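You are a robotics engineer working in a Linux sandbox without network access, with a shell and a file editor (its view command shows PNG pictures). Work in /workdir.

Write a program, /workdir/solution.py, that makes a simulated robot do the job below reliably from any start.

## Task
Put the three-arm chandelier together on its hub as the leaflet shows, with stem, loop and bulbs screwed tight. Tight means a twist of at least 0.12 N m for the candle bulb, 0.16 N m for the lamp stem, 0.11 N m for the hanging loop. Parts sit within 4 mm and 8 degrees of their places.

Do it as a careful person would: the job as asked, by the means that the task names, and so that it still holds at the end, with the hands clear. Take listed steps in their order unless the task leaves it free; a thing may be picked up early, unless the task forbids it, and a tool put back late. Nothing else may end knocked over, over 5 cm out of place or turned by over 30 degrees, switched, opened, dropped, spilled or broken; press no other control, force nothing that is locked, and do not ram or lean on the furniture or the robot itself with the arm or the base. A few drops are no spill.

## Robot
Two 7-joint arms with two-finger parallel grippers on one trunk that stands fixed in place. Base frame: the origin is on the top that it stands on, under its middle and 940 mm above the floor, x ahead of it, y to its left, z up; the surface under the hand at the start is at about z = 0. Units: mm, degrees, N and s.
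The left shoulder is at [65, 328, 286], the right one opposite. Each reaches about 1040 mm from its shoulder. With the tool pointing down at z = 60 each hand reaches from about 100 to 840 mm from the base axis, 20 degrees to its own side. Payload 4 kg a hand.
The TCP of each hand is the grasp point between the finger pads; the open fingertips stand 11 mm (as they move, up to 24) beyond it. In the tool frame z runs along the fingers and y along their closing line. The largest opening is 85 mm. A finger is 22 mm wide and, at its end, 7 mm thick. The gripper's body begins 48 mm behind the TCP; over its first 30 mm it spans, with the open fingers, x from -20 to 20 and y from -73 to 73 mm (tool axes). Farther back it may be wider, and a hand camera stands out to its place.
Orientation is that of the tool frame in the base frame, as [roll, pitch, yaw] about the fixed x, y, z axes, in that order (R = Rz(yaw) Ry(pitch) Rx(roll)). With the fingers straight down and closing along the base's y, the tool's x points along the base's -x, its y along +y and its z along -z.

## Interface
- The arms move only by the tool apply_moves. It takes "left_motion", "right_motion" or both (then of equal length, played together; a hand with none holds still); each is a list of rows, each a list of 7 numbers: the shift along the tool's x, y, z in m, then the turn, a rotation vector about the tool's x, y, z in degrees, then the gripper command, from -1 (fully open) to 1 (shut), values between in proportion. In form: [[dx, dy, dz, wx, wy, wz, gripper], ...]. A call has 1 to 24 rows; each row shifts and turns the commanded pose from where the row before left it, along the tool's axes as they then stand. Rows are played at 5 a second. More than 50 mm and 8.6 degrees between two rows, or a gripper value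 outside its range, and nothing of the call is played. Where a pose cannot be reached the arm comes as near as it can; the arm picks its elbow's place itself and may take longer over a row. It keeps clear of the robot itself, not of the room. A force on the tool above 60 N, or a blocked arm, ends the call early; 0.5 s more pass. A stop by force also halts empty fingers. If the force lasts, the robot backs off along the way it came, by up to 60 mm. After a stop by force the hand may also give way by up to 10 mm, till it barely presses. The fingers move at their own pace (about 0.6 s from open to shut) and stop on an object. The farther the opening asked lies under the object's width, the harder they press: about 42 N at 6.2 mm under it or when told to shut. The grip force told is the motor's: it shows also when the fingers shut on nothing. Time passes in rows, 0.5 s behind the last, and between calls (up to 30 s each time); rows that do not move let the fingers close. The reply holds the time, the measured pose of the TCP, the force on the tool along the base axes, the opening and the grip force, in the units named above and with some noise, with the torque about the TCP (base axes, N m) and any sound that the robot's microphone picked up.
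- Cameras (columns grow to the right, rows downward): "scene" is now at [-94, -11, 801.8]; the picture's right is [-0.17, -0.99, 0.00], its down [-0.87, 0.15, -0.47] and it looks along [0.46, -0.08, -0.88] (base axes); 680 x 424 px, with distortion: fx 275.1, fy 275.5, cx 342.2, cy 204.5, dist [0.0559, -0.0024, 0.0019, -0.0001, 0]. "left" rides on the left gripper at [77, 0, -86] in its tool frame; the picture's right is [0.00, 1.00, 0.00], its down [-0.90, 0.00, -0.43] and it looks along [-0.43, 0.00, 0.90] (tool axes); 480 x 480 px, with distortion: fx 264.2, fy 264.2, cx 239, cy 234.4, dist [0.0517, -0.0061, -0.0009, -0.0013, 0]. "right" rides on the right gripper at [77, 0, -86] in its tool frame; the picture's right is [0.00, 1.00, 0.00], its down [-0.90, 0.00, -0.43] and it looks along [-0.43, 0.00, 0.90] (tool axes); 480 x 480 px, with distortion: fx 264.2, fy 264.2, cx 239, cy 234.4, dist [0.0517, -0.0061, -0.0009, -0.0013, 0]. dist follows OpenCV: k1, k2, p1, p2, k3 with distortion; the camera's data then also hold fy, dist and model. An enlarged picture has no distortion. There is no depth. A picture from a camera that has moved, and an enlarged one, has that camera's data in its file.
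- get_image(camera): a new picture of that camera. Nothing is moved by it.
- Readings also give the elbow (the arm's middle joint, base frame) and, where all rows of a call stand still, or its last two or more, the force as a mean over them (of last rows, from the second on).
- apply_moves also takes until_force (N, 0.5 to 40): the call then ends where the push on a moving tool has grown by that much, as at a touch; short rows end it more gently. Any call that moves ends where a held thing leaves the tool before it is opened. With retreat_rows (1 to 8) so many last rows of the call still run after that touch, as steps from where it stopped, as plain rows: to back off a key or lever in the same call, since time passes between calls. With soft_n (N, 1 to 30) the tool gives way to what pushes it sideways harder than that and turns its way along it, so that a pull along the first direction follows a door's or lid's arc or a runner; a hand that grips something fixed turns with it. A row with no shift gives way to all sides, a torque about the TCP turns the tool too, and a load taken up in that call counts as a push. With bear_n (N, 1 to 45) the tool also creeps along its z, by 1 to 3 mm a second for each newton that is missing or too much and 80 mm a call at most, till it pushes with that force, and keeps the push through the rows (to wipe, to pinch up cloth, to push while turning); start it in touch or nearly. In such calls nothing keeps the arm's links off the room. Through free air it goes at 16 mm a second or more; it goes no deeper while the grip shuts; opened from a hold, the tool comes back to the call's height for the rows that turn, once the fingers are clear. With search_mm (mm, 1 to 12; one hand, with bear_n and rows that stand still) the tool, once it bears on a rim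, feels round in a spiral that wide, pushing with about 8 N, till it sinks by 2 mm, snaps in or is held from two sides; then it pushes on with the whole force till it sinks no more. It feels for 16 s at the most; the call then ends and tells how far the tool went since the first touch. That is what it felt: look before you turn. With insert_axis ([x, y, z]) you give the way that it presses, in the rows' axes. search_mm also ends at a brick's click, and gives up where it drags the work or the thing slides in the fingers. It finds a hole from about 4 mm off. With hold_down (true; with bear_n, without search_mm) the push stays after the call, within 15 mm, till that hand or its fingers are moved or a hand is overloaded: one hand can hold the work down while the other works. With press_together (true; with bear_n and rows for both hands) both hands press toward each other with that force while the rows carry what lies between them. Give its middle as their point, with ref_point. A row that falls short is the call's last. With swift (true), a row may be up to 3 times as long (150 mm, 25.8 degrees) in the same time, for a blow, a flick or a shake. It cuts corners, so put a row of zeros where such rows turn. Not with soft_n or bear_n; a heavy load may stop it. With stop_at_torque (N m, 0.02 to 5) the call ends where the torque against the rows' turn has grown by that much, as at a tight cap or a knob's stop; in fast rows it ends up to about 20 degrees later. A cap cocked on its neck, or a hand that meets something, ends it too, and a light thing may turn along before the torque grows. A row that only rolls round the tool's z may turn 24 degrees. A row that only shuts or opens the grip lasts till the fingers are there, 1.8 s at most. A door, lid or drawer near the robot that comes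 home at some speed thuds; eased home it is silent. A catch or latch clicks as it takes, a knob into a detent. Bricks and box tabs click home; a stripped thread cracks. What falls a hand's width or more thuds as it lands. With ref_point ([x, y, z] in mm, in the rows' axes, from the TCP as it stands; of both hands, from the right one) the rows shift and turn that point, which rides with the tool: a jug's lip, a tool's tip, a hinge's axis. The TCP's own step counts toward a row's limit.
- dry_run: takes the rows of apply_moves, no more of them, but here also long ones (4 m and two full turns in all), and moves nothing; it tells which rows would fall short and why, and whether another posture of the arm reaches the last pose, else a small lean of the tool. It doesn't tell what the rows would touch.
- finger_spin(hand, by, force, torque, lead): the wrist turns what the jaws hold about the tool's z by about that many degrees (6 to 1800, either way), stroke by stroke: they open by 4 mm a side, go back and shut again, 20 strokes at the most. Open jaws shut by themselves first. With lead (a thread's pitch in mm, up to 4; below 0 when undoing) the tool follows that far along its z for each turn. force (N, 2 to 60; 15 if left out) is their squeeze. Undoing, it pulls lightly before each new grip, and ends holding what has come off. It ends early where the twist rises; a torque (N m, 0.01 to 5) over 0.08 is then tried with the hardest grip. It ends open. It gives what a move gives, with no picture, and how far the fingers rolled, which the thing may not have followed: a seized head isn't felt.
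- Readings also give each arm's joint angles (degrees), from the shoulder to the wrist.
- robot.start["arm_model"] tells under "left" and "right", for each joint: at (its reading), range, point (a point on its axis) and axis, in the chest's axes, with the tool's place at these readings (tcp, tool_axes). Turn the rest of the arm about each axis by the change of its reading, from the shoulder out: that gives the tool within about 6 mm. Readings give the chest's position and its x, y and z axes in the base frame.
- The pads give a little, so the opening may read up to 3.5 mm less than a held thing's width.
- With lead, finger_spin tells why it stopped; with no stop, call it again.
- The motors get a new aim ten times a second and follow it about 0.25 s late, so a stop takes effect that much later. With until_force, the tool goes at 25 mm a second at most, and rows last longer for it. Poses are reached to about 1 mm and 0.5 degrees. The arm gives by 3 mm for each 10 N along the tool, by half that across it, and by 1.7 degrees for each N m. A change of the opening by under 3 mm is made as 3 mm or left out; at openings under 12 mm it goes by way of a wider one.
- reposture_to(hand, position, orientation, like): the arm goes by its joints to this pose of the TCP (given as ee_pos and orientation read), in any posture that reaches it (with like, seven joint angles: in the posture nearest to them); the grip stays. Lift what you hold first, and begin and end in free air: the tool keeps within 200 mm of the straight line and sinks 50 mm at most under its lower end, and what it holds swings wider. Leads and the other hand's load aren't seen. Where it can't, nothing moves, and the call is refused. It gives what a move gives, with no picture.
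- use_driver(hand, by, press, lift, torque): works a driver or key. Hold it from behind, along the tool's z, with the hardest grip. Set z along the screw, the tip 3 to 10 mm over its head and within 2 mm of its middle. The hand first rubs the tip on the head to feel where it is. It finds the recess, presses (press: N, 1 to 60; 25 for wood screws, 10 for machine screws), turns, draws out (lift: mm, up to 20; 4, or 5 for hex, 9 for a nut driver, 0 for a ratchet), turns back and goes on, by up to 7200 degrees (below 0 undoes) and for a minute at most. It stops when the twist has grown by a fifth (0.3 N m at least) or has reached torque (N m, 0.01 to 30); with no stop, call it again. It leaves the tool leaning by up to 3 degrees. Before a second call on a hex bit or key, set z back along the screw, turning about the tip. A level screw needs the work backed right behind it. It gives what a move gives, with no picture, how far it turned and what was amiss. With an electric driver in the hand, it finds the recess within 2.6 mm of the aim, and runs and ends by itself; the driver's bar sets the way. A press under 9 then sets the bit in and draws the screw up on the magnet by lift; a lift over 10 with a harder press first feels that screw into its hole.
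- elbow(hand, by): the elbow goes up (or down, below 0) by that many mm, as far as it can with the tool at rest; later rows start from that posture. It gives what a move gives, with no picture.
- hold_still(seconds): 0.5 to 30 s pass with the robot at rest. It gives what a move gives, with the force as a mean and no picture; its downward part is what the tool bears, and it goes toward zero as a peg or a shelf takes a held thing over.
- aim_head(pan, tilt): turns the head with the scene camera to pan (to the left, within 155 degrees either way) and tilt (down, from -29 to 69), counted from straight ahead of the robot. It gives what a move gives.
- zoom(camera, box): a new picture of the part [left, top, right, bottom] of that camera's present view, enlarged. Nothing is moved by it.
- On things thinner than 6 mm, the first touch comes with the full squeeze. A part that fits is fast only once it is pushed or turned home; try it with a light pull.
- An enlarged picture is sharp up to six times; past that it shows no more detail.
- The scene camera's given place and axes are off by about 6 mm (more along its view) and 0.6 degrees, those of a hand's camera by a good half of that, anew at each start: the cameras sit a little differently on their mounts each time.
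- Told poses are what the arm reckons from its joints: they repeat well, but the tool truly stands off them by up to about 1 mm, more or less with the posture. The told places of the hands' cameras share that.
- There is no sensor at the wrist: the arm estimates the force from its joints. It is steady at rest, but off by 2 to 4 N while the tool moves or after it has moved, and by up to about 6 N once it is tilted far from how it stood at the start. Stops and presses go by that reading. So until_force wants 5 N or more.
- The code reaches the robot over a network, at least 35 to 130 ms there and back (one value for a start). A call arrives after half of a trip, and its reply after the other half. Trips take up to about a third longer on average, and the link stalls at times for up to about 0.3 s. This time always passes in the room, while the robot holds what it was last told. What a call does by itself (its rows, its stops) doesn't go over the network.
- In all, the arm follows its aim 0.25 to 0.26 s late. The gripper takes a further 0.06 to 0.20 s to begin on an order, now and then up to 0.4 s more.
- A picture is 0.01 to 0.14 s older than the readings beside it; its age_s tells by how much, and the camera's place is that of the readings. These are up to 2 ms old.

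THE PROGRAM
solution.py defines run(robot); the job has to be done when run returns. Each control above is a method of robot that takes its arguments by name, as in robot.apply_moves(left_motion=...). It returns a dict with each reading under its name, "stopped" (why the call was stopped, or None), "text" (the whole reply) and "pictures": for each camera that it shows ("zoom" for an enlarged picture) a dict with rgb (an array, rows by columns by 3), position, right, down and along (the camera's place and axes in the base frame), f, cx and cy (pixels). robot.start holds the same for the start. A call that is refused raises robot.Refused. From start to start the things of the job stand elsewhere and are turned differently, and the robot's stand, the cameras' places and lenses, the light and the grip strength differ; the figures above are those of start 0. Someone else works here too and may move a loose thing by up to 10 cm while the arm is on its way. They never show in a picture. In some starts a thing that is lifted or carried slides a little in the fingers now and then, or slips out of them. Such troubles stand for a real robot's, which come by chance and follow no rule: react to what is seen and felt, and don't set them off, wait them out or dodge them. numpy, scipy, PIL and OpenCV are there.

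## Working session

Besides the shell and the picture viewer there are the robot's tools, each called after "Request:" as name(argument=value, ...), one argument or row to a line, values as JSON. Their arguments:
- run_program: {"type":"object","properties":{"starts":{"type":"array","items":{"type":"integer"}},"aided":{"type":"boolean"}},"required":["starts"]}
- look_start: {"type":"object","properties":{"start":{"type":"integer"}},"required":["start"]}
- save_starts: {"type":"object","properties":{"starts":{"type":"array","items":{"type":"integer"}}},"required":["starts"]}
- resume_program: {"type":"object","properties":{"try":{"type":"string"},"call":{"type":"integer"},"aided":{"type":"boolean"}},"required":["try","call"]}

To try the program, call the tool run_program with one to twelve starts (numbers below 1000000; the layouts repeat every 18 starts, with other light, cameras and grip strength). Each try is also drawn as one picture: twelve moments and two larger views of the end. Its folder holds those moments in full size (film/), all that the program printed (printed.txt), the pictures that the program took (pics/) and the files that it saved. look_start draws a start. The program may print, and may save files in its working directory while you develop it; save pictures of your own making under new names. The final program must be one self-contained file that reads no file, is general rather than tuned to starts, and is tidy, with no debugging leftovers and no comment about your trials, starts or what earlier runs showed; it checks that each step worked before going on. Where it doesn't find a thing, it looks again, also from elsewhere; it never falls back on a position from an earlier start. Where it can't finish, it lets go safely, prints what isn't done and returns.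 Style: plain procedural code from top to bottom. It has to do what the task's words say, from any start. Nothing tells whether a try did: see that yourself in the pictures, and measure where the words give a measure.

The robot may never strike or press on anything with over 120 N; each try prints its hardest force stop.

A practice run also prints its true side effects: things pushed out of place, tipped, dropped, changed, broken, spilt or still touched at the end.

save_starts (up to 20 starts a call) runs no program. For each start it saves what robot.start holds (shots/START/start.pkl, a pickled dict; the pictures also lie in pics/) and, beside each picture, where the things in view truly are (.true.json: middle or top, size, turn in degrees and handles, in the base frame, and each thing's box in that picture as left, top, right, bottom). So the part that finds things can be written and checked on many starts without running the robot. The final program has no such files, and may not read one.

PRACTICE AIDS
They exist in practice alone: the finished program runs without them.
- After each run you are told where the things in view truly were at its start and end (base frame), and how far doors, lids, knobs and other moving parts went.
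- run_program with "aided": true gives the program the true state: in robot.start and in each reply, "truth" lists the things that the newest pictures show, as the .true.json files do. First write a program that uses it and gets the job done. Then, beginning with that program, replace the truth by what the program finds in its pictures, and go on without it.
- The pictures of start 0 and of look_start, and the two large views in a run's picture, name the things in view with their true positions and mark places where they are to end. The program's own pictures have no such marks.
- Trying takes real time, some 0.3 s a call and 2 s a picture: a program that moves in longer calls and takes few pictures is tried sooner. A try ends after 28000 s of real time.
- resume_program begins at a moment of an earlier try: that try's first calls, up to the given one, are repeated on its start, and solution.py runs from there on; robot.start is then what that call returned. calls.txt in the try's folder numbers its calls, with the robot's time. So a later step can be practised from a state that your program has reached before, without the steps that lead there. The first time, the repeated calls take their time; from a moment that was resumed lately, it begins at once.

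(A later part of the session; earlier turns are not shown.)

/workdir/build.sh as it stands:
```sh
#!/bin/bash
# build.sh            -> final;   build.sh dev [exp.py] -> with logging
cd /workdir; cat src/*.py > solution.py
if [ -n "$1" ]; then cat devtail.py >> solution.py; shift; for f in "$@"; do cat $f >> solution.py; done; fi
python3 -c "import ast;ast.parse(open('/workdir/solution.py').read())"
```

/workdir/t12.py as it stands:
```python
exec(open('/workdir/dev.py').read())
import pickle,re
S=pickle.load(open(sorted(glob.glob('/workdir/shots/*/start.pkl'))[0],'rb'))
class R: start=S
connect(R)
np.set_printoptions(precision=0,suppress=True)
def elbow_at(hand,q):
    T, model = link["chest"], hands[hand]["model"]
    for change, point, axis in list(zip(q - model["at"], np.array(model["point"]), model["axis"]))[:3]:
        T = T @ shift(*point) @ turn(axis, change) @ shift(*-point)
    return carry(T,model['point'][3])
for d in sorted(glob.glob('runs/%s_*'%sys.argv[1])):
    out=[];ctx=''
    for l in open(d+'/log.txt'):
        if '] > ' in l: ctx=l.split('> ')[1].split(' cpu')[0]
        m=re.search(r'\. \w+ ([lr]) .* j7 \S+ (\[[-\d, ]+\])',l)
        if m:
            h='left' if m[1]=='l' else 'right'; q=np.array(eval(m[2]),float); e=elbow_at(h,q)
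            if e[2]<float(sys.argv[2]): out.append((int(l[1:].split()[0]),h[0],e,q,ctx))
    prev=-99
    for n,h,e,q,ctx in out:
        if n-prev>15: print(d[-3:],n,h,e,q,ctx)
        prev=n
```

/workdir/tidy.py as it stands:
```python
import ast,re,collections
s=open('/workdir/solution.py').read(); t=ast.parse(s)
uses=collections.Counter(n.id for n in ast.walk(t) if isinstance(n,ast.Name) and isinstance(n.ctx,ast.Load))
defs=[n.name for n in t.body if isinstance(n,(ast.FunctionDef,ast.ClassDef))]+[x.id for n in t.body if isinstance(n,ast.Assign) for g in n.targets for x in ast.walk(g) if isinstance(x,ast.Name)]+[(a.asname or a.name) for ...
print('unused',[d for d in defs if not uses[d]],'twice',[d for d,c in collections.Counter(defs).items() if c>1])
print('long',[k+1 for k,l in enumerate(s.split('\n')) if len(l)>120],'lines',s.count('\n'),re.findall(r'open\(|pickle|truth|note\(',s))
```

Request:
run_program(
  starts=[256,257,258,259,260,262,264,267,269,270,271,279],
)

```text
start 256: the program ran to its end; ended at 1799 s after 1334 calls; force stops 0; side effects: none; picture: runs/048_start256/film.png
truly, at the start (base frame, mm): lamp arm middle [365.0, 170.0, 19.0], turned -169.0 degrees; drip cup middle [216.0, -141.0, 15.0], turned 174.0 degrees; candle sleeve middle [498.0, -155.0, 32.0], turned -21.0 degrees; lamp arm middle [355.0, 410.0, 10.0], turned -20.0 degrees; drip cup middle [539.0, -283.0, 14.0], turned -180.0 degrees; candle sleeve middle [158.0, -275.0, 23.0], turned 66.0 degrees; lamp arm middle [545.0, 174.0, 15.0], turned 177.0 degrees; drip cup middle [436.0, -351.0, 15.0], turned -65.0 degrees; candle sleeve middle [336.0, -102.0, 13.0], turned -4.0 degrees; hub cover middle [271.0, 119.0, 17.0], turned 10.0 degrees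; candle bulb middle [278.0, -293.0, 26.0], turned -42.0 degrees; candle bulb middle [342.0, -218.0, 26.0], turned 17.0 degrees; candle bulb middle [378.0, -400.0, 17.0], turned -79.0 degrees; lamp stem middle [533.0, -212.0, 25.0], turned -42.0 degrees; hanging loop middle [335.0, -317.0, 17.0], turned 51.0 degrees; lamp hub middle [357.0, 2.0, 73.0], turned -92.0 degrees
truly, at the end (base frame, mm): lamp arm middle [287.0, 9.0, 101.0], turned 173.0 degrees; drip cup middle [243.0, 15.0, 98.0], turned -58.0 degrees; candle sleeve middle [423.0, 96.0, 119.0], turned 36.0 degrees; lamp arm middle [388.0, -61.0, 101.0], turned -64.0 degrees; drip cup middle [408.0, -101.0, 98.0], turned -48.0 degrees; candle sleeve middle [408.0, -101.0, 119.0], turned -46.0 degrees; lamp arm middle [397.0, 60.0, 101.0], turned 55.0 degrees; drip cup middle [423.0, 96.0, 98.0], turned -35.0 degrees; candle sleeve middle [243.0, 14.0, 119.0], turned 47.0 degrees; hub cover middle [357.0, 2.0, 98.0], turned 123.0 degrees; candle bulb middle [408.0, -101.0, 173.0], turned 106.0 degrees; candle bulb middle [423.0, 96.0, 173.0], turned 162.0 degrees; candle bulb middle [243.0, 14.0, 173.0], turned 8.0 degrees; lamp stem middle [357.0, 2.0, 162.0], turned 76.0 degrees; hanging loop middle [357.0, 2.0, 233.0], turned 40.0 degrees; mug middle [458.0, 629.0, 47.0], turned 108.0 degrees
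truly, parts that move: kettle lid turns from 0 (shut) to 82 (open) degrees: -0 at the start, -0 to -0 on the way, -0 at the end
Setback: the cup has slid in the fingers.
The chandelier is assembled.

start 257: the program ran to its end; ended at 2026 s after 1432 calls; force stops 0; side effects: none; picture: runs/048_start257/film.png
truly, at the start (base frame, mm): lamp arm middle [171.0, 186.0, 13.0], turned 64.0 degrees; drip cup middle [244.0, -272.0, 15.0], turned -68.0 degrees; candle sleeve middle [365.0, -364.0, 32.0], turned -31.0 degrees; lamp arm middle [371.0, 300.0, 60.0], turned -90.0 degrees; drip cup middle [305.0, -172.0, 15.0], turned -65.0 degrees; candle sleeve middle [239.0, -152.0, 32.0], turned -90.0 degrees; lamp arm middle [484.0, 358.0, 18.0], turned 140.0 degrees; drip cup middle [385.0, -141.0, 13.0], turned 169.0 degrees; candle sleeve middle [528.0, -222.0, 32.0], turned 106.0 degrees; hub cover middle [383.0, 146.0, 17.0], turned 75.0 degrees; candle bulb middle [160.0, -139.0, 17.0], turned -164.0 degrees; candle bulb middle [427.0, -352.0, 26.0], turned -173.0 degrees; candle bulb middle [547.0, -304.0, 17.0], turned 155.0 degrees; lamp stem middle [445.0, -241.0, 25.0], turned 150.0 degrees; hanging loop middle [272.0, -364.0, 17.0], turned -135.0 degrees; lamp hub middle [357.0, 2.0, 73.0], turned -92.0 degrees
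truly, at the end (base frame, mm): lamp arm middle [287.0, 7.0, 101.0], turned 174.0 degrees; drip cup middle [427.0, 92.0, 98.0], turned -177.0 degrees; candle sleeve middle [427.0, 92.0, 119.0], turned 24.0 degrees; lamp arm middle [399.0, 56.0, 101.0], turned 52.0 degrees; drip cup middle [404.0, -104.0, 98.0], turned -121.0 degrees; candle sleeve middle [243.0, 13.0, 119.0], turned -48.0 degrees; lamp arm middle [386.0, -63.0, 101.0], turned -66.0 degrees; drip cup middle [243.0, 13.0, 98.0], turned -168.0 degrees; candle sleeve middle [405.0, -104.0, 119.0], turned 118.0 degrees; hub cover middle [356.0, 1.0, 98.0], turned 44.0 degrees; candle bulb middle [427.0, 92.0, 173.0], turned -39.0 degrees; candle bulb middle [243.0, 12.0, 173.0], turned -30.0 degrees; candle bulb middle [405.0, -104.0, 173.0], turned -81.0 degrees; lamp stem middle [357.0, 0.0, 162.0], turned -87.0 degrees; hanging loop middle [357.0, 0.0, 233.0], turned 42.0 degrees; mug middle [458.0, 629.0, 47.0], turned 108.0 degrees
truly, parts that move: kettle lid turns from 0 (shut) to 82 (open) degrees: -0 at the start, -0 to -0 on the way, -0 at the end
Setback: the stem has slid in the fingers.
Setback: the loop has slid in the fingers.
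Setback: the cup has slid in the fingers.
Setback: the bulb has slid in the fingers.
Setback: the bulb has slid in the fingers.
Setback: the bulb is no longer where it was.
The chandelier is assembled.

start 258: the program ran to its end; ended at 1845 s after 1341 calls; force stops 0; side effects: none; picture: runs/048_start258/film.png
truly, at the start (base frame, mm): lamp arm middle [148.0, 390.0, 10.0], turned 42.0 degrees; drip cup middle [477.0, -299.0, 15.0], turned -157.0 degrees; candle sleeve middle [177.0, -274.0, 32.0], turned 8.0 degrees; lamp arm middle [374.0, 125.0, 17.0], turned -175.0 degrees; drip cup middle [310.0, -196.0, 15.0], turned -92.0 degrees; candle sleeve middle [242.0, -219.0, 32.0], turned -105.0 degrees; lamp arm middle [365.0, 342.0, 23.0], turned 46.0 degrees; drip cup middle [167.0, -127.0, 11.0], turned 89.0 degrees; candle sleeve middle [242.0, -366.0, 32.0], turned -80.0 degrees; hub cover middle [211.0, 125.0, 15.0], turned 166.0 degrees; candle bulb middle [255.0, -307.0, 26.0], turned 36.0 degrees; candle bulb middle [340.0, -348.0, 34.0], turned -32.0 degrees; candle bulb middle [467.0, -410.0, 17.0], turned -27.0 degrees; lamp stem middle [446.0, -179.0, 25.0], turned 29.0 degrees; hanging loop middle [514.0, -220.0, 17.0], turned 147.0 degrees; lamp hub middle [357.0, 2.0, 73.0], turned -92.0 degrees
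truly, at the end (base frame, mm): lamp arm middle [387.0, -62.0, 101.0], turned -66.0 degrees; drip cup middle [423.0, 97.0, 98.0], turned -109.0 degrees; candle sleeve middle [405.0, -103.0, 119.0], turned -68.0 degrees; lamp arm middle [396.0, 60.0, 101.0], turned 56.0 degrees; drip cup middle [243.0, 13.0, 98.0], turned -32.0 degrees; candle sleeve middle [243.0, 13.0, 119.0], turned 125.0 degrees; lamp arm middle [287.0, 8.0, 101.0], turned 174.0 degrees; drip cup middle [405.0, -102.0, 98.0], turned 149.0 degrees; candle sleeve middle [422.0, 97.0, 119.0], turned -164.0 degrees; hub cover middle [357.0, 2.0, 98.0], turned 26.0 degrees; candle bulb middle [243.0, 13.0, 173.0], turned 77.0 degrees; candle bulb middle [405.0, -103.0, 173.0], turned 75.0 degrees; candle bulb middle [422.0, 97.0, 173.0], turned -21.0 degrees; lamp stem middle [357.0, 2.0, 162.0], turned 94.0 degrees; hanging loop middle [357.0, 2.0, 233.0], turned 37.0 degrees; mug middle [458.0, 629.0, 47.0], turned 108.0 degrees
truly, parts that move: kettle lid turns from 0 (shut) to 82 (open) degrees: -0 at the start, -0 to -0 on the way, -0 at the end
Setback: the arm has slid in the fingers.
Setback: the cup has slid in the fingers.
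The chandelier is assembled.

start 259: the program ran to its end; ended at 1903 s after 1418 calls; force stops 0; side effects: none; picture: runs/048_start259/film.png
truly, at the start (base frame, mm): lamp arm middle [323.0, 224.0, 19.0], turned -10.0 degrees; drip cup middle [219.0, -153.0, 15.0], turned 93.0 degrees; candle sleeve middle [393.0, -275.0, 32.0], turned 131.0 degrees; lamp arm middle [137.0, 365.0, 13.0], turned -63.0 degrees; drip cup middle [399.0, -143.0, 14.0], turned 97.0 degrees; candle sleeve middle [472.0, -111.0, 13.0], turned -178.0 degrees; lamp arm middle [439.0, 175.0, 19.0], turned 58.0 degrees; drip cup middle [335.0, -266.0, 15.0], turned -179.0 degrees; candle sleeve middle [556.0, -255.0, 13.0], turned -92.0 degrees; hub cover middle [201.0, 214.0, 17.0], turned 96.0 degrees; candle bulb middle [136.0, -253.0, 17.0], turned 132.0 degrees; candle bulb middle [466.0, -312.0, 26.0], turned 122.0 degrees; candle bulb middle [516.0, -123.0, 17.0], turned 152.0 degrees; lamp stem middle [349.0, -397.0, 17.0], turned -94.0 degrees; hanging loop middle [530.0, -311.0, 13.0], turned -134.0 degrees; lamp hub middle [357.0, 2.0, 73.0], turned -92.0 degrees
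truly, at the end (base frame, mm): lamp arm middle [287.0, 7.0, 101.0], turned 176.0 degrees; drip cup middle [243.0, 11.0, 98.0], turned 20.0 degrees; candle sleeve middle [424.0, 95.0, 119.0], turned -174.0 degrees; lamp arm middle [388.0, -61.0, 101.0], turned -65.0 degrees; drip cup middle [407.0, -102.0, 98.0], turned 105.0 degrees; candle sleeve middle [407.0, -102.0, 119.0], turned -80.0 degrees; lamp arm middle [398.0, 59.0, 101.0], turned 54.0 degrees; drip cup middle [424.0, 96.0, 98.0], turned -141.0 degrees; candle sleeve middle [243.0, 11.0, 119.0], turned -100.0 degrees; hub cover middle [357.0, 2.0, 98.0], turned 57.0 degrees; candle bulb middle [407.0, -102.0, 173.0], turned -105.0 degrees; candle bulb middle [242.0, 11.0, 173.0], turned 69.0 degrees; candle bulb middle [424.0, 95.0, 173.0], turned -166.0 degrees; lamp stem middle [357.0, 2.0, 162.0], turned -86.0 degrees; hanging loop middle [357.0, 2.0, 233.0], turned 43.0 degrees; mug middle [458.0, 629.0, 47.0], turned 108.0 degrees
truly, parts that move: kettle lid turns from 0 (shut) to 82 (open) degrees: -0 at the start, -0 to -0 on the way, -0 at the end
Setback: the arm has slid in the fingers.
Setback: the arm has slid in the fingers.
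Setback: the arm has slid in the fingers.
Setback: the sleeve has slid in the fingers.
Setback: the bulb has slid in the fingers.
The chandelier is assembled.

start 260: the program ran to its end; ended at 1796 s after 1272 calls; force stops 0; side effects: none; picture: runs/048_start260/film.png
truly, at the start (base frame, mm): lamp arm middle [107.0, 56.0, 10.0], turned 81.0 degrees; drip cup middle [412.0, -386.0, 15.0], turned -142.0 degrees; candle sleeve middle [241.0, -354.0, 32.0], turned 133.0 degrees; lamp arm middle [365.0, 186.0, 60.0], turned -88.0 degrees; drip cup middle [316.0, -267.0, 15.0], turned 139.0 degrees; candle sleeve middle [342.0, -494.0, 23.0], turned -15.0 degrees; lamp arm middle [470.0, 190.0, 60.0], turned -88.0 degrees; drip cup middle [403.0, -254.0, 15.0], turned -85.0 degrees; candle sleeve middle [526.0, -289.0, 32.0], turned 178.0 degrees; hub cover middle [445.0, 65.0, 17.0], turned -157.0 degrees; candle bulb middle [147.0, -401.0, 18.0], turned 108.0 degrees; candle bulb middle [303.0, -385.0, 26.0], turned 87.0 degrees; candle bulb middle [429.0, -515.0, 17.0], turned -61.0 degrees; lamp stem middle [514.0, -451.0, 25.0], turned 45.0 degrees; hanging loop middle [546.0, -388.0, 12.0], turned 99.0 degrees; lamp hub middle [357.0, -98.0, 73.0], turned -92.0 degrees
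truly, at the end (base frame, mm): lamp arm middle [388.0, -161.0, 101.0], turned -64.0 degrees; drip cup middle [243.0, -90.0, 98.0], turned -109.0 degrees; candle sleeve middle [407.0, -201.0, 119.0], turned 19.0 degrees; lamp arm middle [398.0, -41.0, 101.0], turned 54.0 degrees; drip cup middle [424.0, -5.0, 98.0], turned -179.0 degrees; candle sleeve middle [243.0, -90.0, 119.0], turned -53.0 degrees; lamp arm middle [287.0, -94.0, 101.0], turned 176.0 degrees; drip cup middle [407.0, -201.0, 98.0], turned 10.0 degrees; candle sleeve middle [424.0, -5.0, 119.0], turned -157.0 degrees; hub cover middle [357.0, -98.0, 98.0], turned 102.0 degrees; candle bulb middle [408.0, -201.0, 173.0], turned -49.0 degrees; candle bulb middle [242.0, -90.0, 173.0], turned 34.0 degrees; candle bulb middle [424.0, -5.0, 173.0], turned -175.0 degrees; lamp stem middle [357.0, -98.0, 162.0], turned 43.0 degrees; hanging loop middle [357.0, -98.0, 233.0], turned 38.0 degrees; mug middle [458.0, 529.0, 47.0], turned 108.0 degrees
truly, parts that move: kettle lid turns from 0 (shut) to 82 (open) degrees: -0 at the start, -0 to -0 on the way, -0 at the end
Setback: the cup has slid in the fingers.
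The chandelier is assembled.

start 262: the program ran to its end; ended at 1842 s after 1333 calls; force stops 0; side effects: none; picture: runs/048_start262/film.png
truly, at the start (base frame, mm): lamp arm middle [110.0, 240.0, 10.0], turned -76.0 degrees; drip cup middle [227.0, -229.0, 12.0], turned -26.0 degrees; candle sleeve middle [201.0, -298.0, 32.0], turned -71.0 degrees; lamp arm middle [583.0, 55.0, 13.0], turned 143.0 degrees; drip cup middle [330.0, -314.0, 15.0], turned 81.0 degrees; candle sleeve middle [558.0, -318.0, 13.0], turned -93.0 degrees; lamp arm middle [481.0, 254.0, 19.0], turned 179.0 degrees; drip cup middle [410.0, -358.0, 15.0], turned 132.0 degrees; hub cover middle [404.0, 149.0, 17.0], turned -88.0 degrees; candle bulb middle [219.0, -381.0, 26.0], turned -82.0 degrees; candle bulb middle [209.0, -466.0, 52.0], turned 128.0 degrees; candle bulb middle [401.0, -261.0, 26.0], turned -41.0 degrees; lamp stem middle [442.0, -448.0, 25.0], turned -10.0 degrees; hanging loop middle [512.0, -415.0, 17.0], turned -136.0 degrees; lamp hub middle [357.0, -98.0, 73.0], turned -92.0 degrees; kettle lid middle [733.0, 384.0, 214.0], turned to -0.0 degrees (shut 0.0, open 82.0)
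truly, at the end (base frame, mm): lamp arm middle [386.0, -162.0, 101.0], turned -64.0 degrees; drip cup middle [406.0, -202.0, 98.0], turned 131.0 degrees; candle sleeve middle [423.0, -6.0, 119.0], turned -123.0 degrees; lamp arm middle [286.0, -94.0, 101.0], turned 176.0 degrees; drip cup middle [423.0, -6.0, 98.0], turned 56.0 degrees; candle sleeve middle [241.0, -90.0, 119.0], turned -70.0 degrees; lamp arm middle [397.0, -42.0, 101.0], turned 53.0 degrees; drip cup middle [242.0, -90.0, 98.0], turned -107.0 degrees; candle sleeve middle [406.0, -202.0, 119.0], turned 126.0 degrees; hub cover middle [356.0, -100.0, 98.0], turned 45.0 degrees; candle bulb middle [406.0, -203.0, 173.0], turned 117.0 degrees; candle bulb middle [424.0, -6.0, 173.0], turned -90.0 degrees; candle bulb middle [241.0, -90.0, 173.0], turned 17.0 degrees; lamp stem middle [356.0, -99.0, 162.0], turned 28.0 degrees; hanging loop middle [356.0, -99.0, 233.0], turned 37.0 degrees; mug middle [458.0, 529.0, 47.0], turned 108.0 degrees
truly, parts that move: kettle lid turns from 0 (shut) to 82 (open) degrees: -0 at the start, -0 to -0 on the way, -0 at the end
The chandelier is assembled.

start 264: the program ran to its end; ended at 1972 s after 1431 calls; force stops 0; side effects: none; picture: runs/048_start264/film.png
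truly, at the start (base frame, mm): lamp arm middle [352.0, 298.0, 19.0], turned 109.0 degrees; drip cup middle [191.0, -138.0, 14.0], turned 138.0 degrees; candle sleeve middle [176.0, -281.0, 32.0], turned 163.0 degrees; lamp arm middle [468.0, 232.0, 19.0], turned 100.0 degrees; drip cup middle [282.0, -214.0, 15.0], turned 15.0 degrees; candle sleeve middle [270.0, -101.0, 13.0], turned 178.0 degrees; lamp arm middle [598.0, 207.0, 12.0], turned 125.0 degrees; drip cup middle [422.0, -178.0, 15.0], turned 68.0 degrees; candle sleeve middle [525.0, -249.0, 32.0], turned -18.0 degrees; hub cover middle [193.0, 193.0, 17.0], turned 165.0 degrees; candle bulb middle [265.0, -373.0, 26.0], turned 37.0 degrees; candle bulb middle [439.0, -369.0, 26.0], turned -84.0 degrees; candle bulb middle [355.0, -346.0, 26.0], turned -40.0 degrees; lamp stem middle [528.0, -319.0, 25.0], turned -70.0 degrees; hanging loop middle [178.0, -368.0, 15.0], turned 50.0 degrees; lamp hub middle [357.0, 2.0, 73.0], turned -92.0 degrees
truly, at the end (base frame, mm): lamp arm middle [287.0, 6.0, 101.0], turned 176.0 degrees; drip cup middle [421.0, 96.0, 98.0], turned -89.0 degrees; candle sleeve middle [407.0, -102.0, 119.0], turned 124.0 degrees; lamp arm middle [387.0, -62.0, 101.0], turned -65.0 degrees; drip cup middle [407.0, -102.0, 98.0], turned -143.0 degrees; candle sleeve middle [421.0, 96.0, 119.0], turned -11.0 degrees; lamp arm middle [396.0, 59.0, 101.0], turned 55.0 degrees; drip cup middle [243.0, 10.0, 98.0], turned 70.0 degrees; candle sleeve middle [243.0, 10.0, 119.0], turned -4.0 degrees; hub cover middle [356.0, 0.0, 98.0], turned -162.0 degrees; candle bulb middle [422.0, 96.0, 173.0], turned 172.0 degrees; candle bulb middle [242.0, 9.0, 173.0], turned 70.0 degrees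; candle bulb middle [406.0, -103.0, 173.0], turned 125.0 degrees; lamp stem middle [357.0, 1.0, 162.0], turned 103.0 degrees; hanging loop middle [357.0, 1.0, 233.0], turned 138.0 degrees; mug middle [458.0, 629.0, 47.0], turned 108.0 degrees
truly, parts that move: kettle lid turns from 0 (shut) to 82 (open) degrees: -0 at the start, -0 to -0 on the way, -0 at the end
Setback: the bulb had to be put down.
The chandelier is assembled.

start 267: the program ran to its end; ended at 1794 s after 1373 calls; force stops 0; side effects: none; picture: runs/048_start267/film.png
truly, at the start (base frame, mm): lamp arm middle [128.0, 72.0, 10.0], turned 90.0 degrees; drip cup middle [221.0, -293.0, 15.0], turned -92.0 degrees; candle sleeve middle [218.0, -368.0, 32.0], turned -92.0 degrees; lamp arm middle [316.0, 135.0, 19.0], turned 140.0 degrees; drip cup middle [322.0, -361.0, 15.0], turned 61.0 degrees; candle sleeve middle [243.0, -229.0, 23.0], turned 3.0 degrees; lamp arm middle [445.0, 30.0, 15.0], turned 93.0 degrees; drip cup middle [399.0, -299.0, 15.0], turned -92.0 degrees; candle sleeve middle [500.0, -390.0, 32.0], turned -80.0 degrees; hub cover middle [492.0, 41.0, 17.0], turned -124.0 degrees; candle bulb middle [406.0, -357.0, 26.0], turned 137.0 degrees; candle bulb middle [495.0, -449.0, 26.0], turned 175.0 degrees; lamp stem middle [542.0, -290.0, 23.0], turned 54.0 degrees; hanging loop middle [410.0, -498.0, 9.0], turned 86.0 degrees; lamp hub middle [357.0, -98.0, 73.0], turned -92.0 degrees; lamp leaflet middle [709.0, -355.0, 184.0], turned -92.0 degrees
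truly, at the end (base frame, mm): lamp arm middle [386.0, -164.0, 101.0], turned -67.0 degrees; drip cup middle [403.0, -205.0, 98.0], turned 166.0 degrees; candle sleeve middle [403.0, -205.0, 119.0], turned -49.0 degrees; lamp arm middle [288.0, -96.0, 101.0], turned 176.0 degrees; drip cup middle [242.0, -92.0, 98.0], turned 131.0 degrees; candle sleeve middle [243.0, -92.0, 119.0], turned -52.0 degrees; lamp arm middle [397.0, -42.0, 101.0], turned 55.0 degrees; drip cup middle [423.0, -6.0, 98.0], turned -148.0 degrees; candle sleeve middle [423.0, -6.0, 119.0], turned -33.0 degrees; hub cover middle [358.0, -100.0, 98.0], turned 169.0 degrees; candle bulb middle [403.0, -205.0, 173.0], turned 77.0 degrees; candle bulb middle [423.0, -5.0, 173.0], turned 163.0 degrees; candle bulb middle [243.0, -93.0, 173.0], turned 40.0 degrees; lamp stem middle [358.0, -100.0, 162.0], turned 87.0 degrees; hanging loop middle [358.0, -100.0, 233.0], turned 31.0 degrees; mug middle [458.0, 529.0, 47.0], turned 108.0 degrees
truly, parts that move: kettle lid turns from 0 (shut) to 82 (open) degrees: -0 at the start, -0 to -0 on the way, -0 at the end
Setback: the fingers missed the sleeve.
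The chandelier is assembled.

start 269: the program ran to its end; ended at 1861 s after 1357 calls; force stops 0; side effects: none; picture: runs/048_start269/film.png
truly, at the start (base frame, mm): lamp arm middle [100.0, 290.0, 14.0], turned -120.0 degrees; drip cup middle [177.0, -180.0, 12.0], turned 41.0 degrees; lamp arm middle [271.0, 64.0, 17.0], turned 8.0 degrees; drip cup middle [260.0, -246.0, 15.0], turned -92.0 degrees; candle sleeve middle [437.0, -187.0, 23.0], turned -117.0 degrees; lamp arm middle [335.0, 191.0, 21.0], turned 68.0 degrees; drip cup middle [473.0, -357.0, 15.0], turned 158.0 degrees; candle sleeve middle [313.0, -342.0, 32.0], turned -48.0 degrees; hub cover middle [146.0, 100.0, 17.0], turned 50.0 degrees; candle bulb middle [171.0, -249.0, 26.0], turned -8.0 degrees; candle bulb middle [302.0, -229.0, 26.0], turned 162.0 degrees; candle bulb middle [177.0, -316.0, 26.0], turned 55.0 degrees; lamp stem middle [445.0, -299.0, 25.0], turned -97.0 degrees; hanging loop middle [356.0, -447.0, 10.0], turned 87.0 degrees; lamp hub middle [307.0, -48.0, 73.0], turned -92.0 degrees; lamp jig middle [307.0, -48.0, 26.0], turned -92.0 degrees
truly, at the end (base frame, mm): lamp arm middle [338.0, -113.0, 101.0], turned -64.0 degrees; drip cup middle [358.0, -152.0, 98.0], turned -169.0 degrees; candle sleeve middle [370.0, 45.0, 119.0], turned 64.0 degrees; lamp arm middle [345.0, 8.0, 101.0], turned 55.0 degrees; drip cup middle [370.0, 46.0, 98.0], turned -45.0 degrees; candle sleeve middle [192.0, -45.0, 119.0], turned -70.0 degrees; lamp arm middle [237.0, -47.0, 101.0], turned 177.0 degrees; drip cup middle [192.0, -45.0, 98.0], turned 41.0 degrees; candle sleeve middle [358.0, -152.0, 119.0], turned 1.0 degrees; hub cover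 middle [307.0, -50.0, 98.0], turned 103.0 degrees; candle bulb middle [358.0, -153.0, 173.0], turned 163.0 degrees; candle bulb middle [192.0, -44.0, 173.0], turned -89.0 degrees; candle bulb middle [371.0, 46.0, 173.0], turned 126.0 degrees; lamp stem middle [307.0, -50.0, 162.0], turned 129.0 degrees; hanging loop middle [307.0, -50.0, 233.0], turned 33.0 degrees; mug middle [408.0, 579.0, 47.0], turned 108.0 degrees
truly, parts that move: kettle lid turns from 0 (shut) to 82 (open) degrees: -0 at the start, -0 to -0 on the way, -0 at the end
The chandelier is assembled.

start 270: the program ran to its end; ended at 2014 s after 1397 calls; force stops 0; side effects: none; picture: runs/048_start270/film.png
truly, at the start (base frame, mm): lamp arm middle [188.0, 143.0, 14.0], turned 137.0 degrees; drip cup middle [163.0, -206.0, 12.0], turned 111.0 degrees; candle sleeve middle [171.0, -390.0, 23.0], turned -168.0 degrees; lamp arm middle [343.0, 225.0, 23.0], turned 49.0 degrees; drip cup middle [310.0, -196.0, 15.0], turned -92.0 degrees; candle sleeve middle [274.0, -131.0, 23.0], turned 148.0 degrees; lamp arm middle [601.0, 117.0, 10.0], turned 123.0 degrees; drip cup middle [389.0, -137.0, 12.0], turned 137.0 degrees; candle sleeve middle [557.0, -233.0, 13.0], turned -92.0 degrees; hub cover middle [421.0, 309.0, 17.0], turned -9.0 degrees; candle bulb middle [420.0, -244.0, 26.0], turned -120.0 degrees; candle bulb middle [297.0, -286.0, 26.0], turned 93.0 degrees; candle bulb middle [504.0, -347.0, 26.0], turned -72.0 degrees; lamp stem middle [497.0, -161.0, 25.0], turned 115.0 degrees; hanging loop middle [441.0, -306.0, 17.0], turned -101.0 degrees; tumbler middle [482.0, 458.0, 46.0], turned -92.0 degrees
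truly, at the end (base frame, mm): lamp arm middle [287.0, 7.0, 101.0], turned 175.0 degrees; drip cup middle [406.0, -102.0, 98.0], turned 60.0 degrees; candle sleeve middle [406.0, -102.0, 119.0], turned 133.0 degrees; lamp arm middle [398.0, 59.0, 101.0], turned 54.0 degrees; drip cup middle [424.0, 95.0, 98.0], turned 24.0 degrees; candle sleeve middle [424.0, 95.0, 119.0], turned -169.0 degrees; lamp arm middle [387.0, -61.0, 101.0], turned -65.0 degrees; drip cup middle [242.0, 11.0, 98.0], turned 149.0 degrees; candle sleeve middle [243.0, 11.0, 119.0], turned -131.0 degrees; hub cover middle [356.0, 2.0, 98.0], turned 118.0 degrees; candle bulb middle [406.0, -102.0, 173.0], turned 29.0 degrees; candle bulb middle [242.0, 11.0, 173.0], turned -20.0 degrees; candle bulb middle [424.0, 95.0, 173.0], turned -168.0 degrees; lamp stem middle [357.0, 2.0, 162.0], turned 91.0 degrees; hanging loop middle [357.0, 2.0, 233.0], turned 34.0 degrees; mug middle [458.0, 629.0, 47.0], turned 108.0 degrees
truly, parts that move: kettle lid turns from 0 (shut) to 82 (open) degrees: -0 at the start, -0 to -0 on the way, -0 at the end
Setback: the arm has slid in the fingers.
Setback: the cup has moved.
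The chandelier is assembled.

start 271: the program ran to its end; ended at 1838 s after 1369 calls; force stops 0; side effects: none; picture: runs/048_start271/film.png
truly, at the start (base frame, mm): lamp arm middle [158.0, 104.0, 17.0], turned 122.0 degrees; drip cup middle [228.0, -260.0, 15.0], turned -79.0 degrees; candle sleeve middle [163.0, -262.0, 23.0], turned -42.0 degrees; lamp arm middle [276.0, 214.0, 36.0], turned -170.0 degrees; candle sleeve middle [363.0, -387.0, 32.0], turned 177.0 degrees; lamp arm middle [423.0, -35.0, 16.0], turned 16.0 degrees; drip cup middle [408.0, -251.0, 15.0], turned 51.0 degrees; candle sleeve middle [460.0, -444.0, 32.0], turned -3.0 degrees; hub cover middle [333.0, 84.0, 17.0], turned 174.0 degrees; candle bulb middle [307.0, -381.0, 26.0], turned -31.0 degrees; candle bulb middle [133.0, -281.0, 17.0], turned 173.0 degrees; candle bulb middle [505.0, -371.0, 26.0], turned -136.0 degrees; lamp stem middle [502.0, -453.0, 25.0], turned 120.0 degrees; hanging loop middle [438.0, -360.0, 17.0], turned 77.0 degrees; lamp hub middle [357.0, -98.0, 73.0], turned -92.0 degrees; lamp arm board middle [315.0, 152.0, 20.0], turned -85.0 degrees
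truly, at the end (base frame, mm): lamp arm middle [287.0, -94.0, 101.0], turned 176.0 degrees; drip cup middle [242.0, -90.0, 98.0], turned -119.0 degrees; candle sleeve middle [407.0, -202.0, 119.0], turned -110.0 degrees; lamp arm middle [388.0, -161.0, 101.0], turned -65.0 degrees; drip cup middle [407.0, -202.0, 98.0], turned -20.0 degrees; candle sleeve middle [419.0, -2.0, 119.0], turned -119.0 degrees; lamp arm middle [395.0, -39.0, 101.0], turned 57.0 degrees; drip cup middle [419.0, -1.0, 98.0], turned 145.0 degrees; candle sleeve middle [243.0, -91.0, 119.0], turned 60.0 degrees; hub cover middle [357.0, -98.0, 98.0], turned 40.0 degrees; candle bulb middle [419.0, -1.0, 173.0], turned 163.0 degrees; candle bulb middle [407.0, -202.0, 173.0], turned 23.0 degrees; candle bulb middle [242.0, -90.0, 173.0], turned 144.0 degrees; lamp stem middle [357.0, -98.0, 162.0], turned 125.0 degrees; hanging loop middle [357.0, -98.0, 233.0], turned 36.0 degrees; mug middle [458.0, 529.0, 47.0], turned 108.0 degrees
truly, parts that move: kettle lid turns from 0 (shut) to 82 (open) degrees: -0 at the start, -0 to -0 on the way, -0 at the end
Setback: the cover slipped out of the fingers.
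The chandelier is assembled.

start 279: the program ran to its end; ended at 1854 s after 1318 calls; force stops 0; side effects: none; picture: runs/048_start279/film.png
truly, at the start (base frame, mm): lamp arm middle [202.0, 141.0, 19.0], turned 121.0 degrees; drip cup middle [201.0, -335.0, 15.0], turned 101.0 degrees; lamp arm middle [334.0, 108.0, 19.0], turned 144.0 degrees; drip cup middle [459.0, -464.0, 15.0], turned 87.0 degrees; candle sleeve middle [342.0, -354.0, 32.0], turned -24.0 degrees; lamp arm middle [190.0, 202.0, 19.0], turned -71.0 degrees; drip cup middle [398.0, -280.0, 15.0], turned -5.0 degrees; candle sleeve middle [265.0, -383.0, 32.0], turned 165.0 degrees; hub cover middle [530.0, 18.0, 17.0], turned -173.0 degrees; candle bulb middle [249.0, -470.0, 26.0], turned 122.0 degrees; candle bulb middle [397.0, -410.0, 26.0], turned 103.0 degrees; candle bulb middle [275.0, -284.0, 26.0], turned 7.0 degrees; lamp stem middle [448.0, -194.0, 16.0], turned -59.0 degrees; hanging loop middle [523.0, -441.0, 16.0], turned -132.0 degrees; lamp hub middle [357.0, -98.0, 73.0], turned -92.0 degrees; lamp jig middle [357.0, -98.0, 26.0], turned -92.0 degrees
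truly, at the end (base frame, mm): lamp arm middle [388.0, -161.0, 101.0], turned -65.0 degrees; drip cup middle [407.0, -201.0, 98.0], turned -39.0 degrees; candle sleeve middle [407.0, -201.0, 119.0], turned -48.0 degrees; lamp arm middle [397.0, -40.0, 101.0], turned 55.0 degrees; drip cup middle [243.0, -93.0, 98.0], turned 130.0 degrees; candle sleeve middle [422.0, -3.0, 119.0], turned 35.0 degrees; lamp arm middle [287.0, -95.0, 101.0], turned 177.0 degrees; drip cup middle [422.0, -3.0, 98.0], turned 3.0 degrees; candle sleeve middle [243.0, -93.0, 119.0], turned 96.0 degrees; hub cover middle [357.0, -97.0, 98.0], turned 102.0 degrees; candle bulb middle [407.0, -202.0, 173.0], turned 106.0 degrees; candle bulb middle [242.0, -92.0, 173.0], turned 127.0 degrees; candle bulb middle [422.0, -3.0, 173.0], turned 143.0 degrees; lamp stem middle [357.0, -98.0, 162.0], turned -133.0 degrees; hanging loop middle [357.0, -98.0, 233.0], turned 41.0 degrees; mug middle [458.0, 529.0, 47.0], turned 108.0 degrees
truly, parts that move: kettle lid turns from 0 (shut) to 82 (open) degrees: -0 at the start, -0 to -0 on the way, -0 at the end
Setback: the cup has slid in the fingers.
The chandelier is assembled.
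```

```bash
cd /workdir; mkdir -p keep/src_v6 && cp src/*.py keep/src_v6/; cat > tw.py <<'EOF'
import glob,re,sys
for d in sorted(glob.glob('runs/%s_*'%sys.argv[1])):
    L=open(d+'/log.txt').read().split('\n'); last=None; out=[]
    for l in L:
        if '> screw' in l: h=l.split('> screw ')[1][0]
        if ' TW ' in l: last=h+' '+l.split(' TW ')[1]
        if 'FITTED' in l and last: out.append(last); last=None
    print(d[-3:],' | '.join(out))
EOF
python3 tw.py 048; python3 t12.py 048 500; for d in runs/048_*; do echo "$d refused $(grep -c REFUSED $d/log.txt) short $(grep apply_moves $d/log.txt | grep -c 'out of reach') repost $(grep -c reposture_to $d/log.txt)"; done;  grep -E "PLAN|TROUBLE" runs/048_start264/log.txt | grep -B3 -A2 "put down" | cut -c1-150
```

```text
256 l stem 1107:0.26/0.34 | l loop 1083:0.46/0.48 | l bulb 1080:0.27/0.22 | l bulb 1080:0.26/0.22 | l bulb 1086:0.53/0.47
257 l stem 1104:0.34/0.37 | l loop 1083:0.36/0.33 | l bulb 1083:0.47/0.31 | l bulb 1113:0.33/0.23 | l bulb 1086:0.42/0.31
258 l stem 1119:0.36/0.42 | l loop 1086:0.40/0.36 | l bulb 1086:0.40/0.31 | l bulb 1086:0.71/0.65 | l bulb 1110:0.43/0.51
259 l stem 1104:0.22/0.29 | l loop 1083:0.31/0.38 | l bulb 1083:0.43/0.45 | l bulb 1086:0.60/0.74 | r bulb 1167:0.27/0.22
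260 l stem 1107:0.56/0.55 | l loop 1086:0.38/0.43 | l bulb 1086:0.35/0.33 | l bulb 1077:0.26/0.36 | l bulb 1086:0.74/0.76
262 l stem 1101:0.44/0.35 | l loop 1083:0.29/0.43 | r bulb 1110:0.46/0.49 | l bulb 1125:0.36/0.35 | l bulb 1083:0.24/0.24
264 l stem 1113:0.39/0.39 | r loop 1080:0.25/0.26 | l bulb 1083:0.36/0.38 | l bulb 1089:0.36/0.36 | r bulb 1080:0.33/0.27
267 l stem 1101:0.35/0.31 | l loop 1089:0.32/0.33 | l bulb 1080:0.29/0.27 | l bulb 1086:0.51/0.53 | l bulb 1107:0.53/0.55
269 l stem 1113:0.39/0.38 | l loop 1086:0.31/0.33 | l bulb 1146:0.39/0.37 | r bulb 1086:0.56/0.52 | r bulb 1242:0.29/0.34
270 l stem 1101:0.41/0.35 | l loop 1086:0.45/0.39 | l bulb 1083:0.49/0.57 | l bulb 1104:0.25/0.37 | l bulb 1086:0.61/0.64
271 l stem 1110:0.31/0.29 | l loop 1086:0.41/0.57 | l bulb 1083:0.45/0.36 | l bulb 1083:0.30/0.17 | r bulb 1107:0.48/0.48
279 l stem 1107:0.36/0.32 | l loop 1083:0.30/0.38 | l bulb 1083:0.42/0.46 | l bulb 1119:0.66/0.55 | l bulb 1110:0.29/0.22
257 727 l [245.   9. 486.] [  61.   62.  -28.   62.   28.   62. -141.] choose_pick
258 294 r [208.   6. 491.] [  67.   61.  -15.   53.   -7.   51. -115.] choose_pick
259 317 r [255.  -4. 466.] [  60.   65.  -23.   59.   -9.   46. -100.] choose_pick
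260 484 r [ 382. -161.  498.] [  29.   59.   61.   96.  -50.   64. -128.] choose_pick
262 803 l [217.  -9. 480.] [ 66.  63. -28.  56.  27.  67. -86.] choose_pick
264 521 l [208. -20. 466.] [ 68.  65. -26.  30.  12.  87. -43.] choose_pick
264 862 l [228.   1. 487.] [ 64.  62. -36.  63.  35.  66. -85.] choose_pick
267 736 l [172. -20. 490.] [  73.   61.   -6.   58.    6.   61. -125.] choose_pick
269 284 r [  42. -718.  449.] [  86.  -68.   65.  117.   20.   77. -120.] hand_over right
269 713 r [  55. -726.  428.] [  88.  -71.   63.  117.   23.   78. -124.] mount right
271 127 l [236.  13. 499.] [  62.   59.   39.   75.  -35.   64. -124.] choose_pick
279 201 r [189.  10. 498.] [ 70.  60. -14.  48.   9.  81. -61.] choose_pick
279 732 l [147. -24. 497.] [  77.   60.   -4.   38.    3.   82. -168.] choose_pick
runs/048_start256 refused 1 short 0 repost 13
runs/048_start257 refused 0 short 0 repost 9
runs/048_start258 refused 0 short 0 repost 9
runs/048_start259 refused 0 short 0 repost 7
runs/048_start260 refused 1 short 0 repost 13
runs/048_start262 refused 2 short 0 repost 18
runs/048_start264 refused 3 short 0 repost 30
runs/048_start267 refused 0 short 0 repost 3
runs/048_start269 refused 2 short 0 repost 21
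runs/048_start270 refused 0 short 0 repost 8
runs/048_start271 refused 0 short 0 repost 7
runs/048_start279 refused 1 short 0 repost 10
[1111 1489] PLAN bulb right cost 6.9 lean 22 slant 105 tip [-6.  2. 60.] w 35 49 at [ 351. -356.   42.]
[1218 1660] PLAN bulb right cost 12.7 lean 20 slant 75 tip [-6. -1. 51.] w 35 49 at [ 270. -385.   43.]
[1229 1686] PLAN bulb right cost 13.6 lean 20 slant 75 tip [-6. -1. 51.] w 35 49 at [ 271. -386.   42.]
[1246 1720] TROUBLE the bulb had to be put down
[1309 1779] PLAN bulb left cost 4.2 lean 15 slant 105 tip [-12.   0.  49.] w 35 49 at [217. 143.  38.]
[1317 1792] PLAN bulb left cost 5.2 lean 15 slant 105 tip [-12.   0.  49.] w 35 49 at [217. 143.  37.]
```

```bash
cd /workdir && ./build.sh && python3 tidy.py && cp solution.py keep/final_v6.py && md5sum solution.py && grep -nE "open\(|pickle|truth|print\(" solution.py; sed -n '/^def in_reach/,/^def inner_first/p' solution.py
```

```text
unused ['run'] twice []
long [] lines 1846 []
4de70338956e10391e2990c258f6c3c7  solution.py
722:            print(f"Setback: {trouble}.")
724:            print(f"Cannot go on: {deadlock}.")
1788:            print(f"Setback: {mishap}.")
1846:    print(f"Not done, these parts are not fitted: {', '.join(to_do)}." if to_do else "The chandelier is assembled.")
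def in_reach(hand, legs):
    """Whether the arm can follow these legs, each a pose and the extra roll on the way to it."""
    path = [hands[hand]["aim"]]
    for goal, roll in legs:
        path += sweep(path[-1], goal, roll, 300, 50)
    rows = rows_along(path[:25], hands[hand]["opening"])[0]
    return "every row is in reach" in call("dry_run", **{hand + "_motion": rows})["text"]


def wrist_angles(hand, path):
    """About where the last joint would stand at each pose of a path, if it had no stops and the elbow stayed high."""
    state = hands[hand]
    elbow = state["shoulder"] + state["lengths"][0] * Z
    x, y, _ = np.transpose([(wrist_at(hand, tool) - elbow) @ tool[:3, :3] for tool in path])
    return np.degrees(np.unwrap([np.radians(state["joints"][6] * OUTWARD[hand][1]), *np.arctan2(-y, x)]))[1:]


def route(hand, goal, *later):
    """A path over the lamp to the goal, from which the later poses are in reach; None if there is none.

    The tool rolls the way that winds the wrist up least, for the elbow sinks where the wrist is at its stop.
    """
    here = hands[hand]["aim"]
    up, over = raised(hand, here), raised(hand, goal)
    wrist = wrist_angles(hand, [up, *sweep(up, over), goal, *later])[-1 - len(later):]
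    for winding, roll in sorted((abs(wrist + roll).max(), roll) for roll in (0, 360, -360)):
        if winding < 245 and in_reach(hand, [(up, 0), (over, roll)] + [(T, 0) for T in (goal, *later)]):
            return sweep(here, up) + sweep(up, over, roll, swing=8.4) + [over] + sweep(over, goal, stride=35) + [goal]
    return None


def travel(hand, path):
    """Moves a hand along a path through free air; tells whether it got to the end."""
    stopped = play(hand, path)
    if stopped:
        raise Trouble(f"the {hand} arm did not arrive: {stopped}")
    return apart(hands[hand]["tool"], path[-1])[0] < 6


def go_to(hand, goal, *later):
    """Takes a hand to the goal if that and the later poses are in reach; tells whether it is there."""
    path = route(hand, goal, *later)
    return bool(path) and travel(hand, path)


def swing(hand, goal, posture):
    """Takes an arm by its joints to a pose, in a posture like the given one; tells whether it found a way."""
    try:
        call("reposture_to", hand=hand, position=goal[:3, 3].tolist(), like=posture,
             orientation=Rotation.from_matrix(goal[:3, :3]).as_euler("xyz", degrees=True).tolist())
    except Refusal:
        return False
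    hands[hand]["aim"] = goal if max(apart(hands[hand]["tool"], goal)) < 5 else hands[hand]["tool"]
    return hands[hand]["aim"] is goal


def reposture(hand, goal, posture):
    """Swings an arm to a pose and a posture; tells whether it got there.

    With a load the robot takes only short swings, so the arm may go in stages that keep near the straight way.
    """
    state = hands[hand]
    stages = [(tool_at(hand, joints), joints.tolist()) for joints in np.linspace(state["joints"], posture, 7)[1:-1]]
    astray = [tool[:3, 3] for tool, _ in stages] - np.linspace(state["aim"][:3, 3], goal[:3, 3], 7)[1:-1]
    return swing(hand, goal, posture) or (np.linalg.norm(astray, axis=1).max() < 130 and astray[:, 2].min() > -50
                                          and all(swing(hand, *stage) for stage in [*stages, (goal, posture)]))


def park(hand, goal, posture):
    """Takes a hand to a pose in free air and the arm to a good posture there; tells whether both worked."""
    state = hands[hand]
    if max(apart(state["aim"], goal)) > 12 and not go_to(hand, goal):
        glide(hand, shift(0, 0, 50) @ raised(hand, state["aim"]), 45)
        if not reposture(hand, shift(0, 0, 50) @ raised(hand, goal), posture):
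            return False
        glide(hand, goal, 45)
    return abs(state["joints"] - posture).max() < 30 or reposture(hand, goal, posture)


def rest(hand):
    """Parks a hand well out of the way."""
    goal = frame(-Z, X, 380 * X + 520 * OUTWARD[hand] + 400 * Z)
    if not park(hand, goal, REST_POSTURE) and apart(hands[hand]["aim"], goal)[0] > 12:
        raise Trouble(f"the {hand} arm finds no way aside")


def watch(hand):
    """Parks a hand on its own side with its camera on the lamp; an arm that is wound up goes aside first."""
    out = OUTWARD[hand]
    goal = frame(-Z - out, out, hub_foot() + 290 * out + 290 * Z)
    if not park(hand, goal, WATCH_POSTURE):
        rest(hand)
        if not go_to(hand, goal):
            raise Trouble(f"the {hand} arm cannot look at the lamp")


def inner_first():
```

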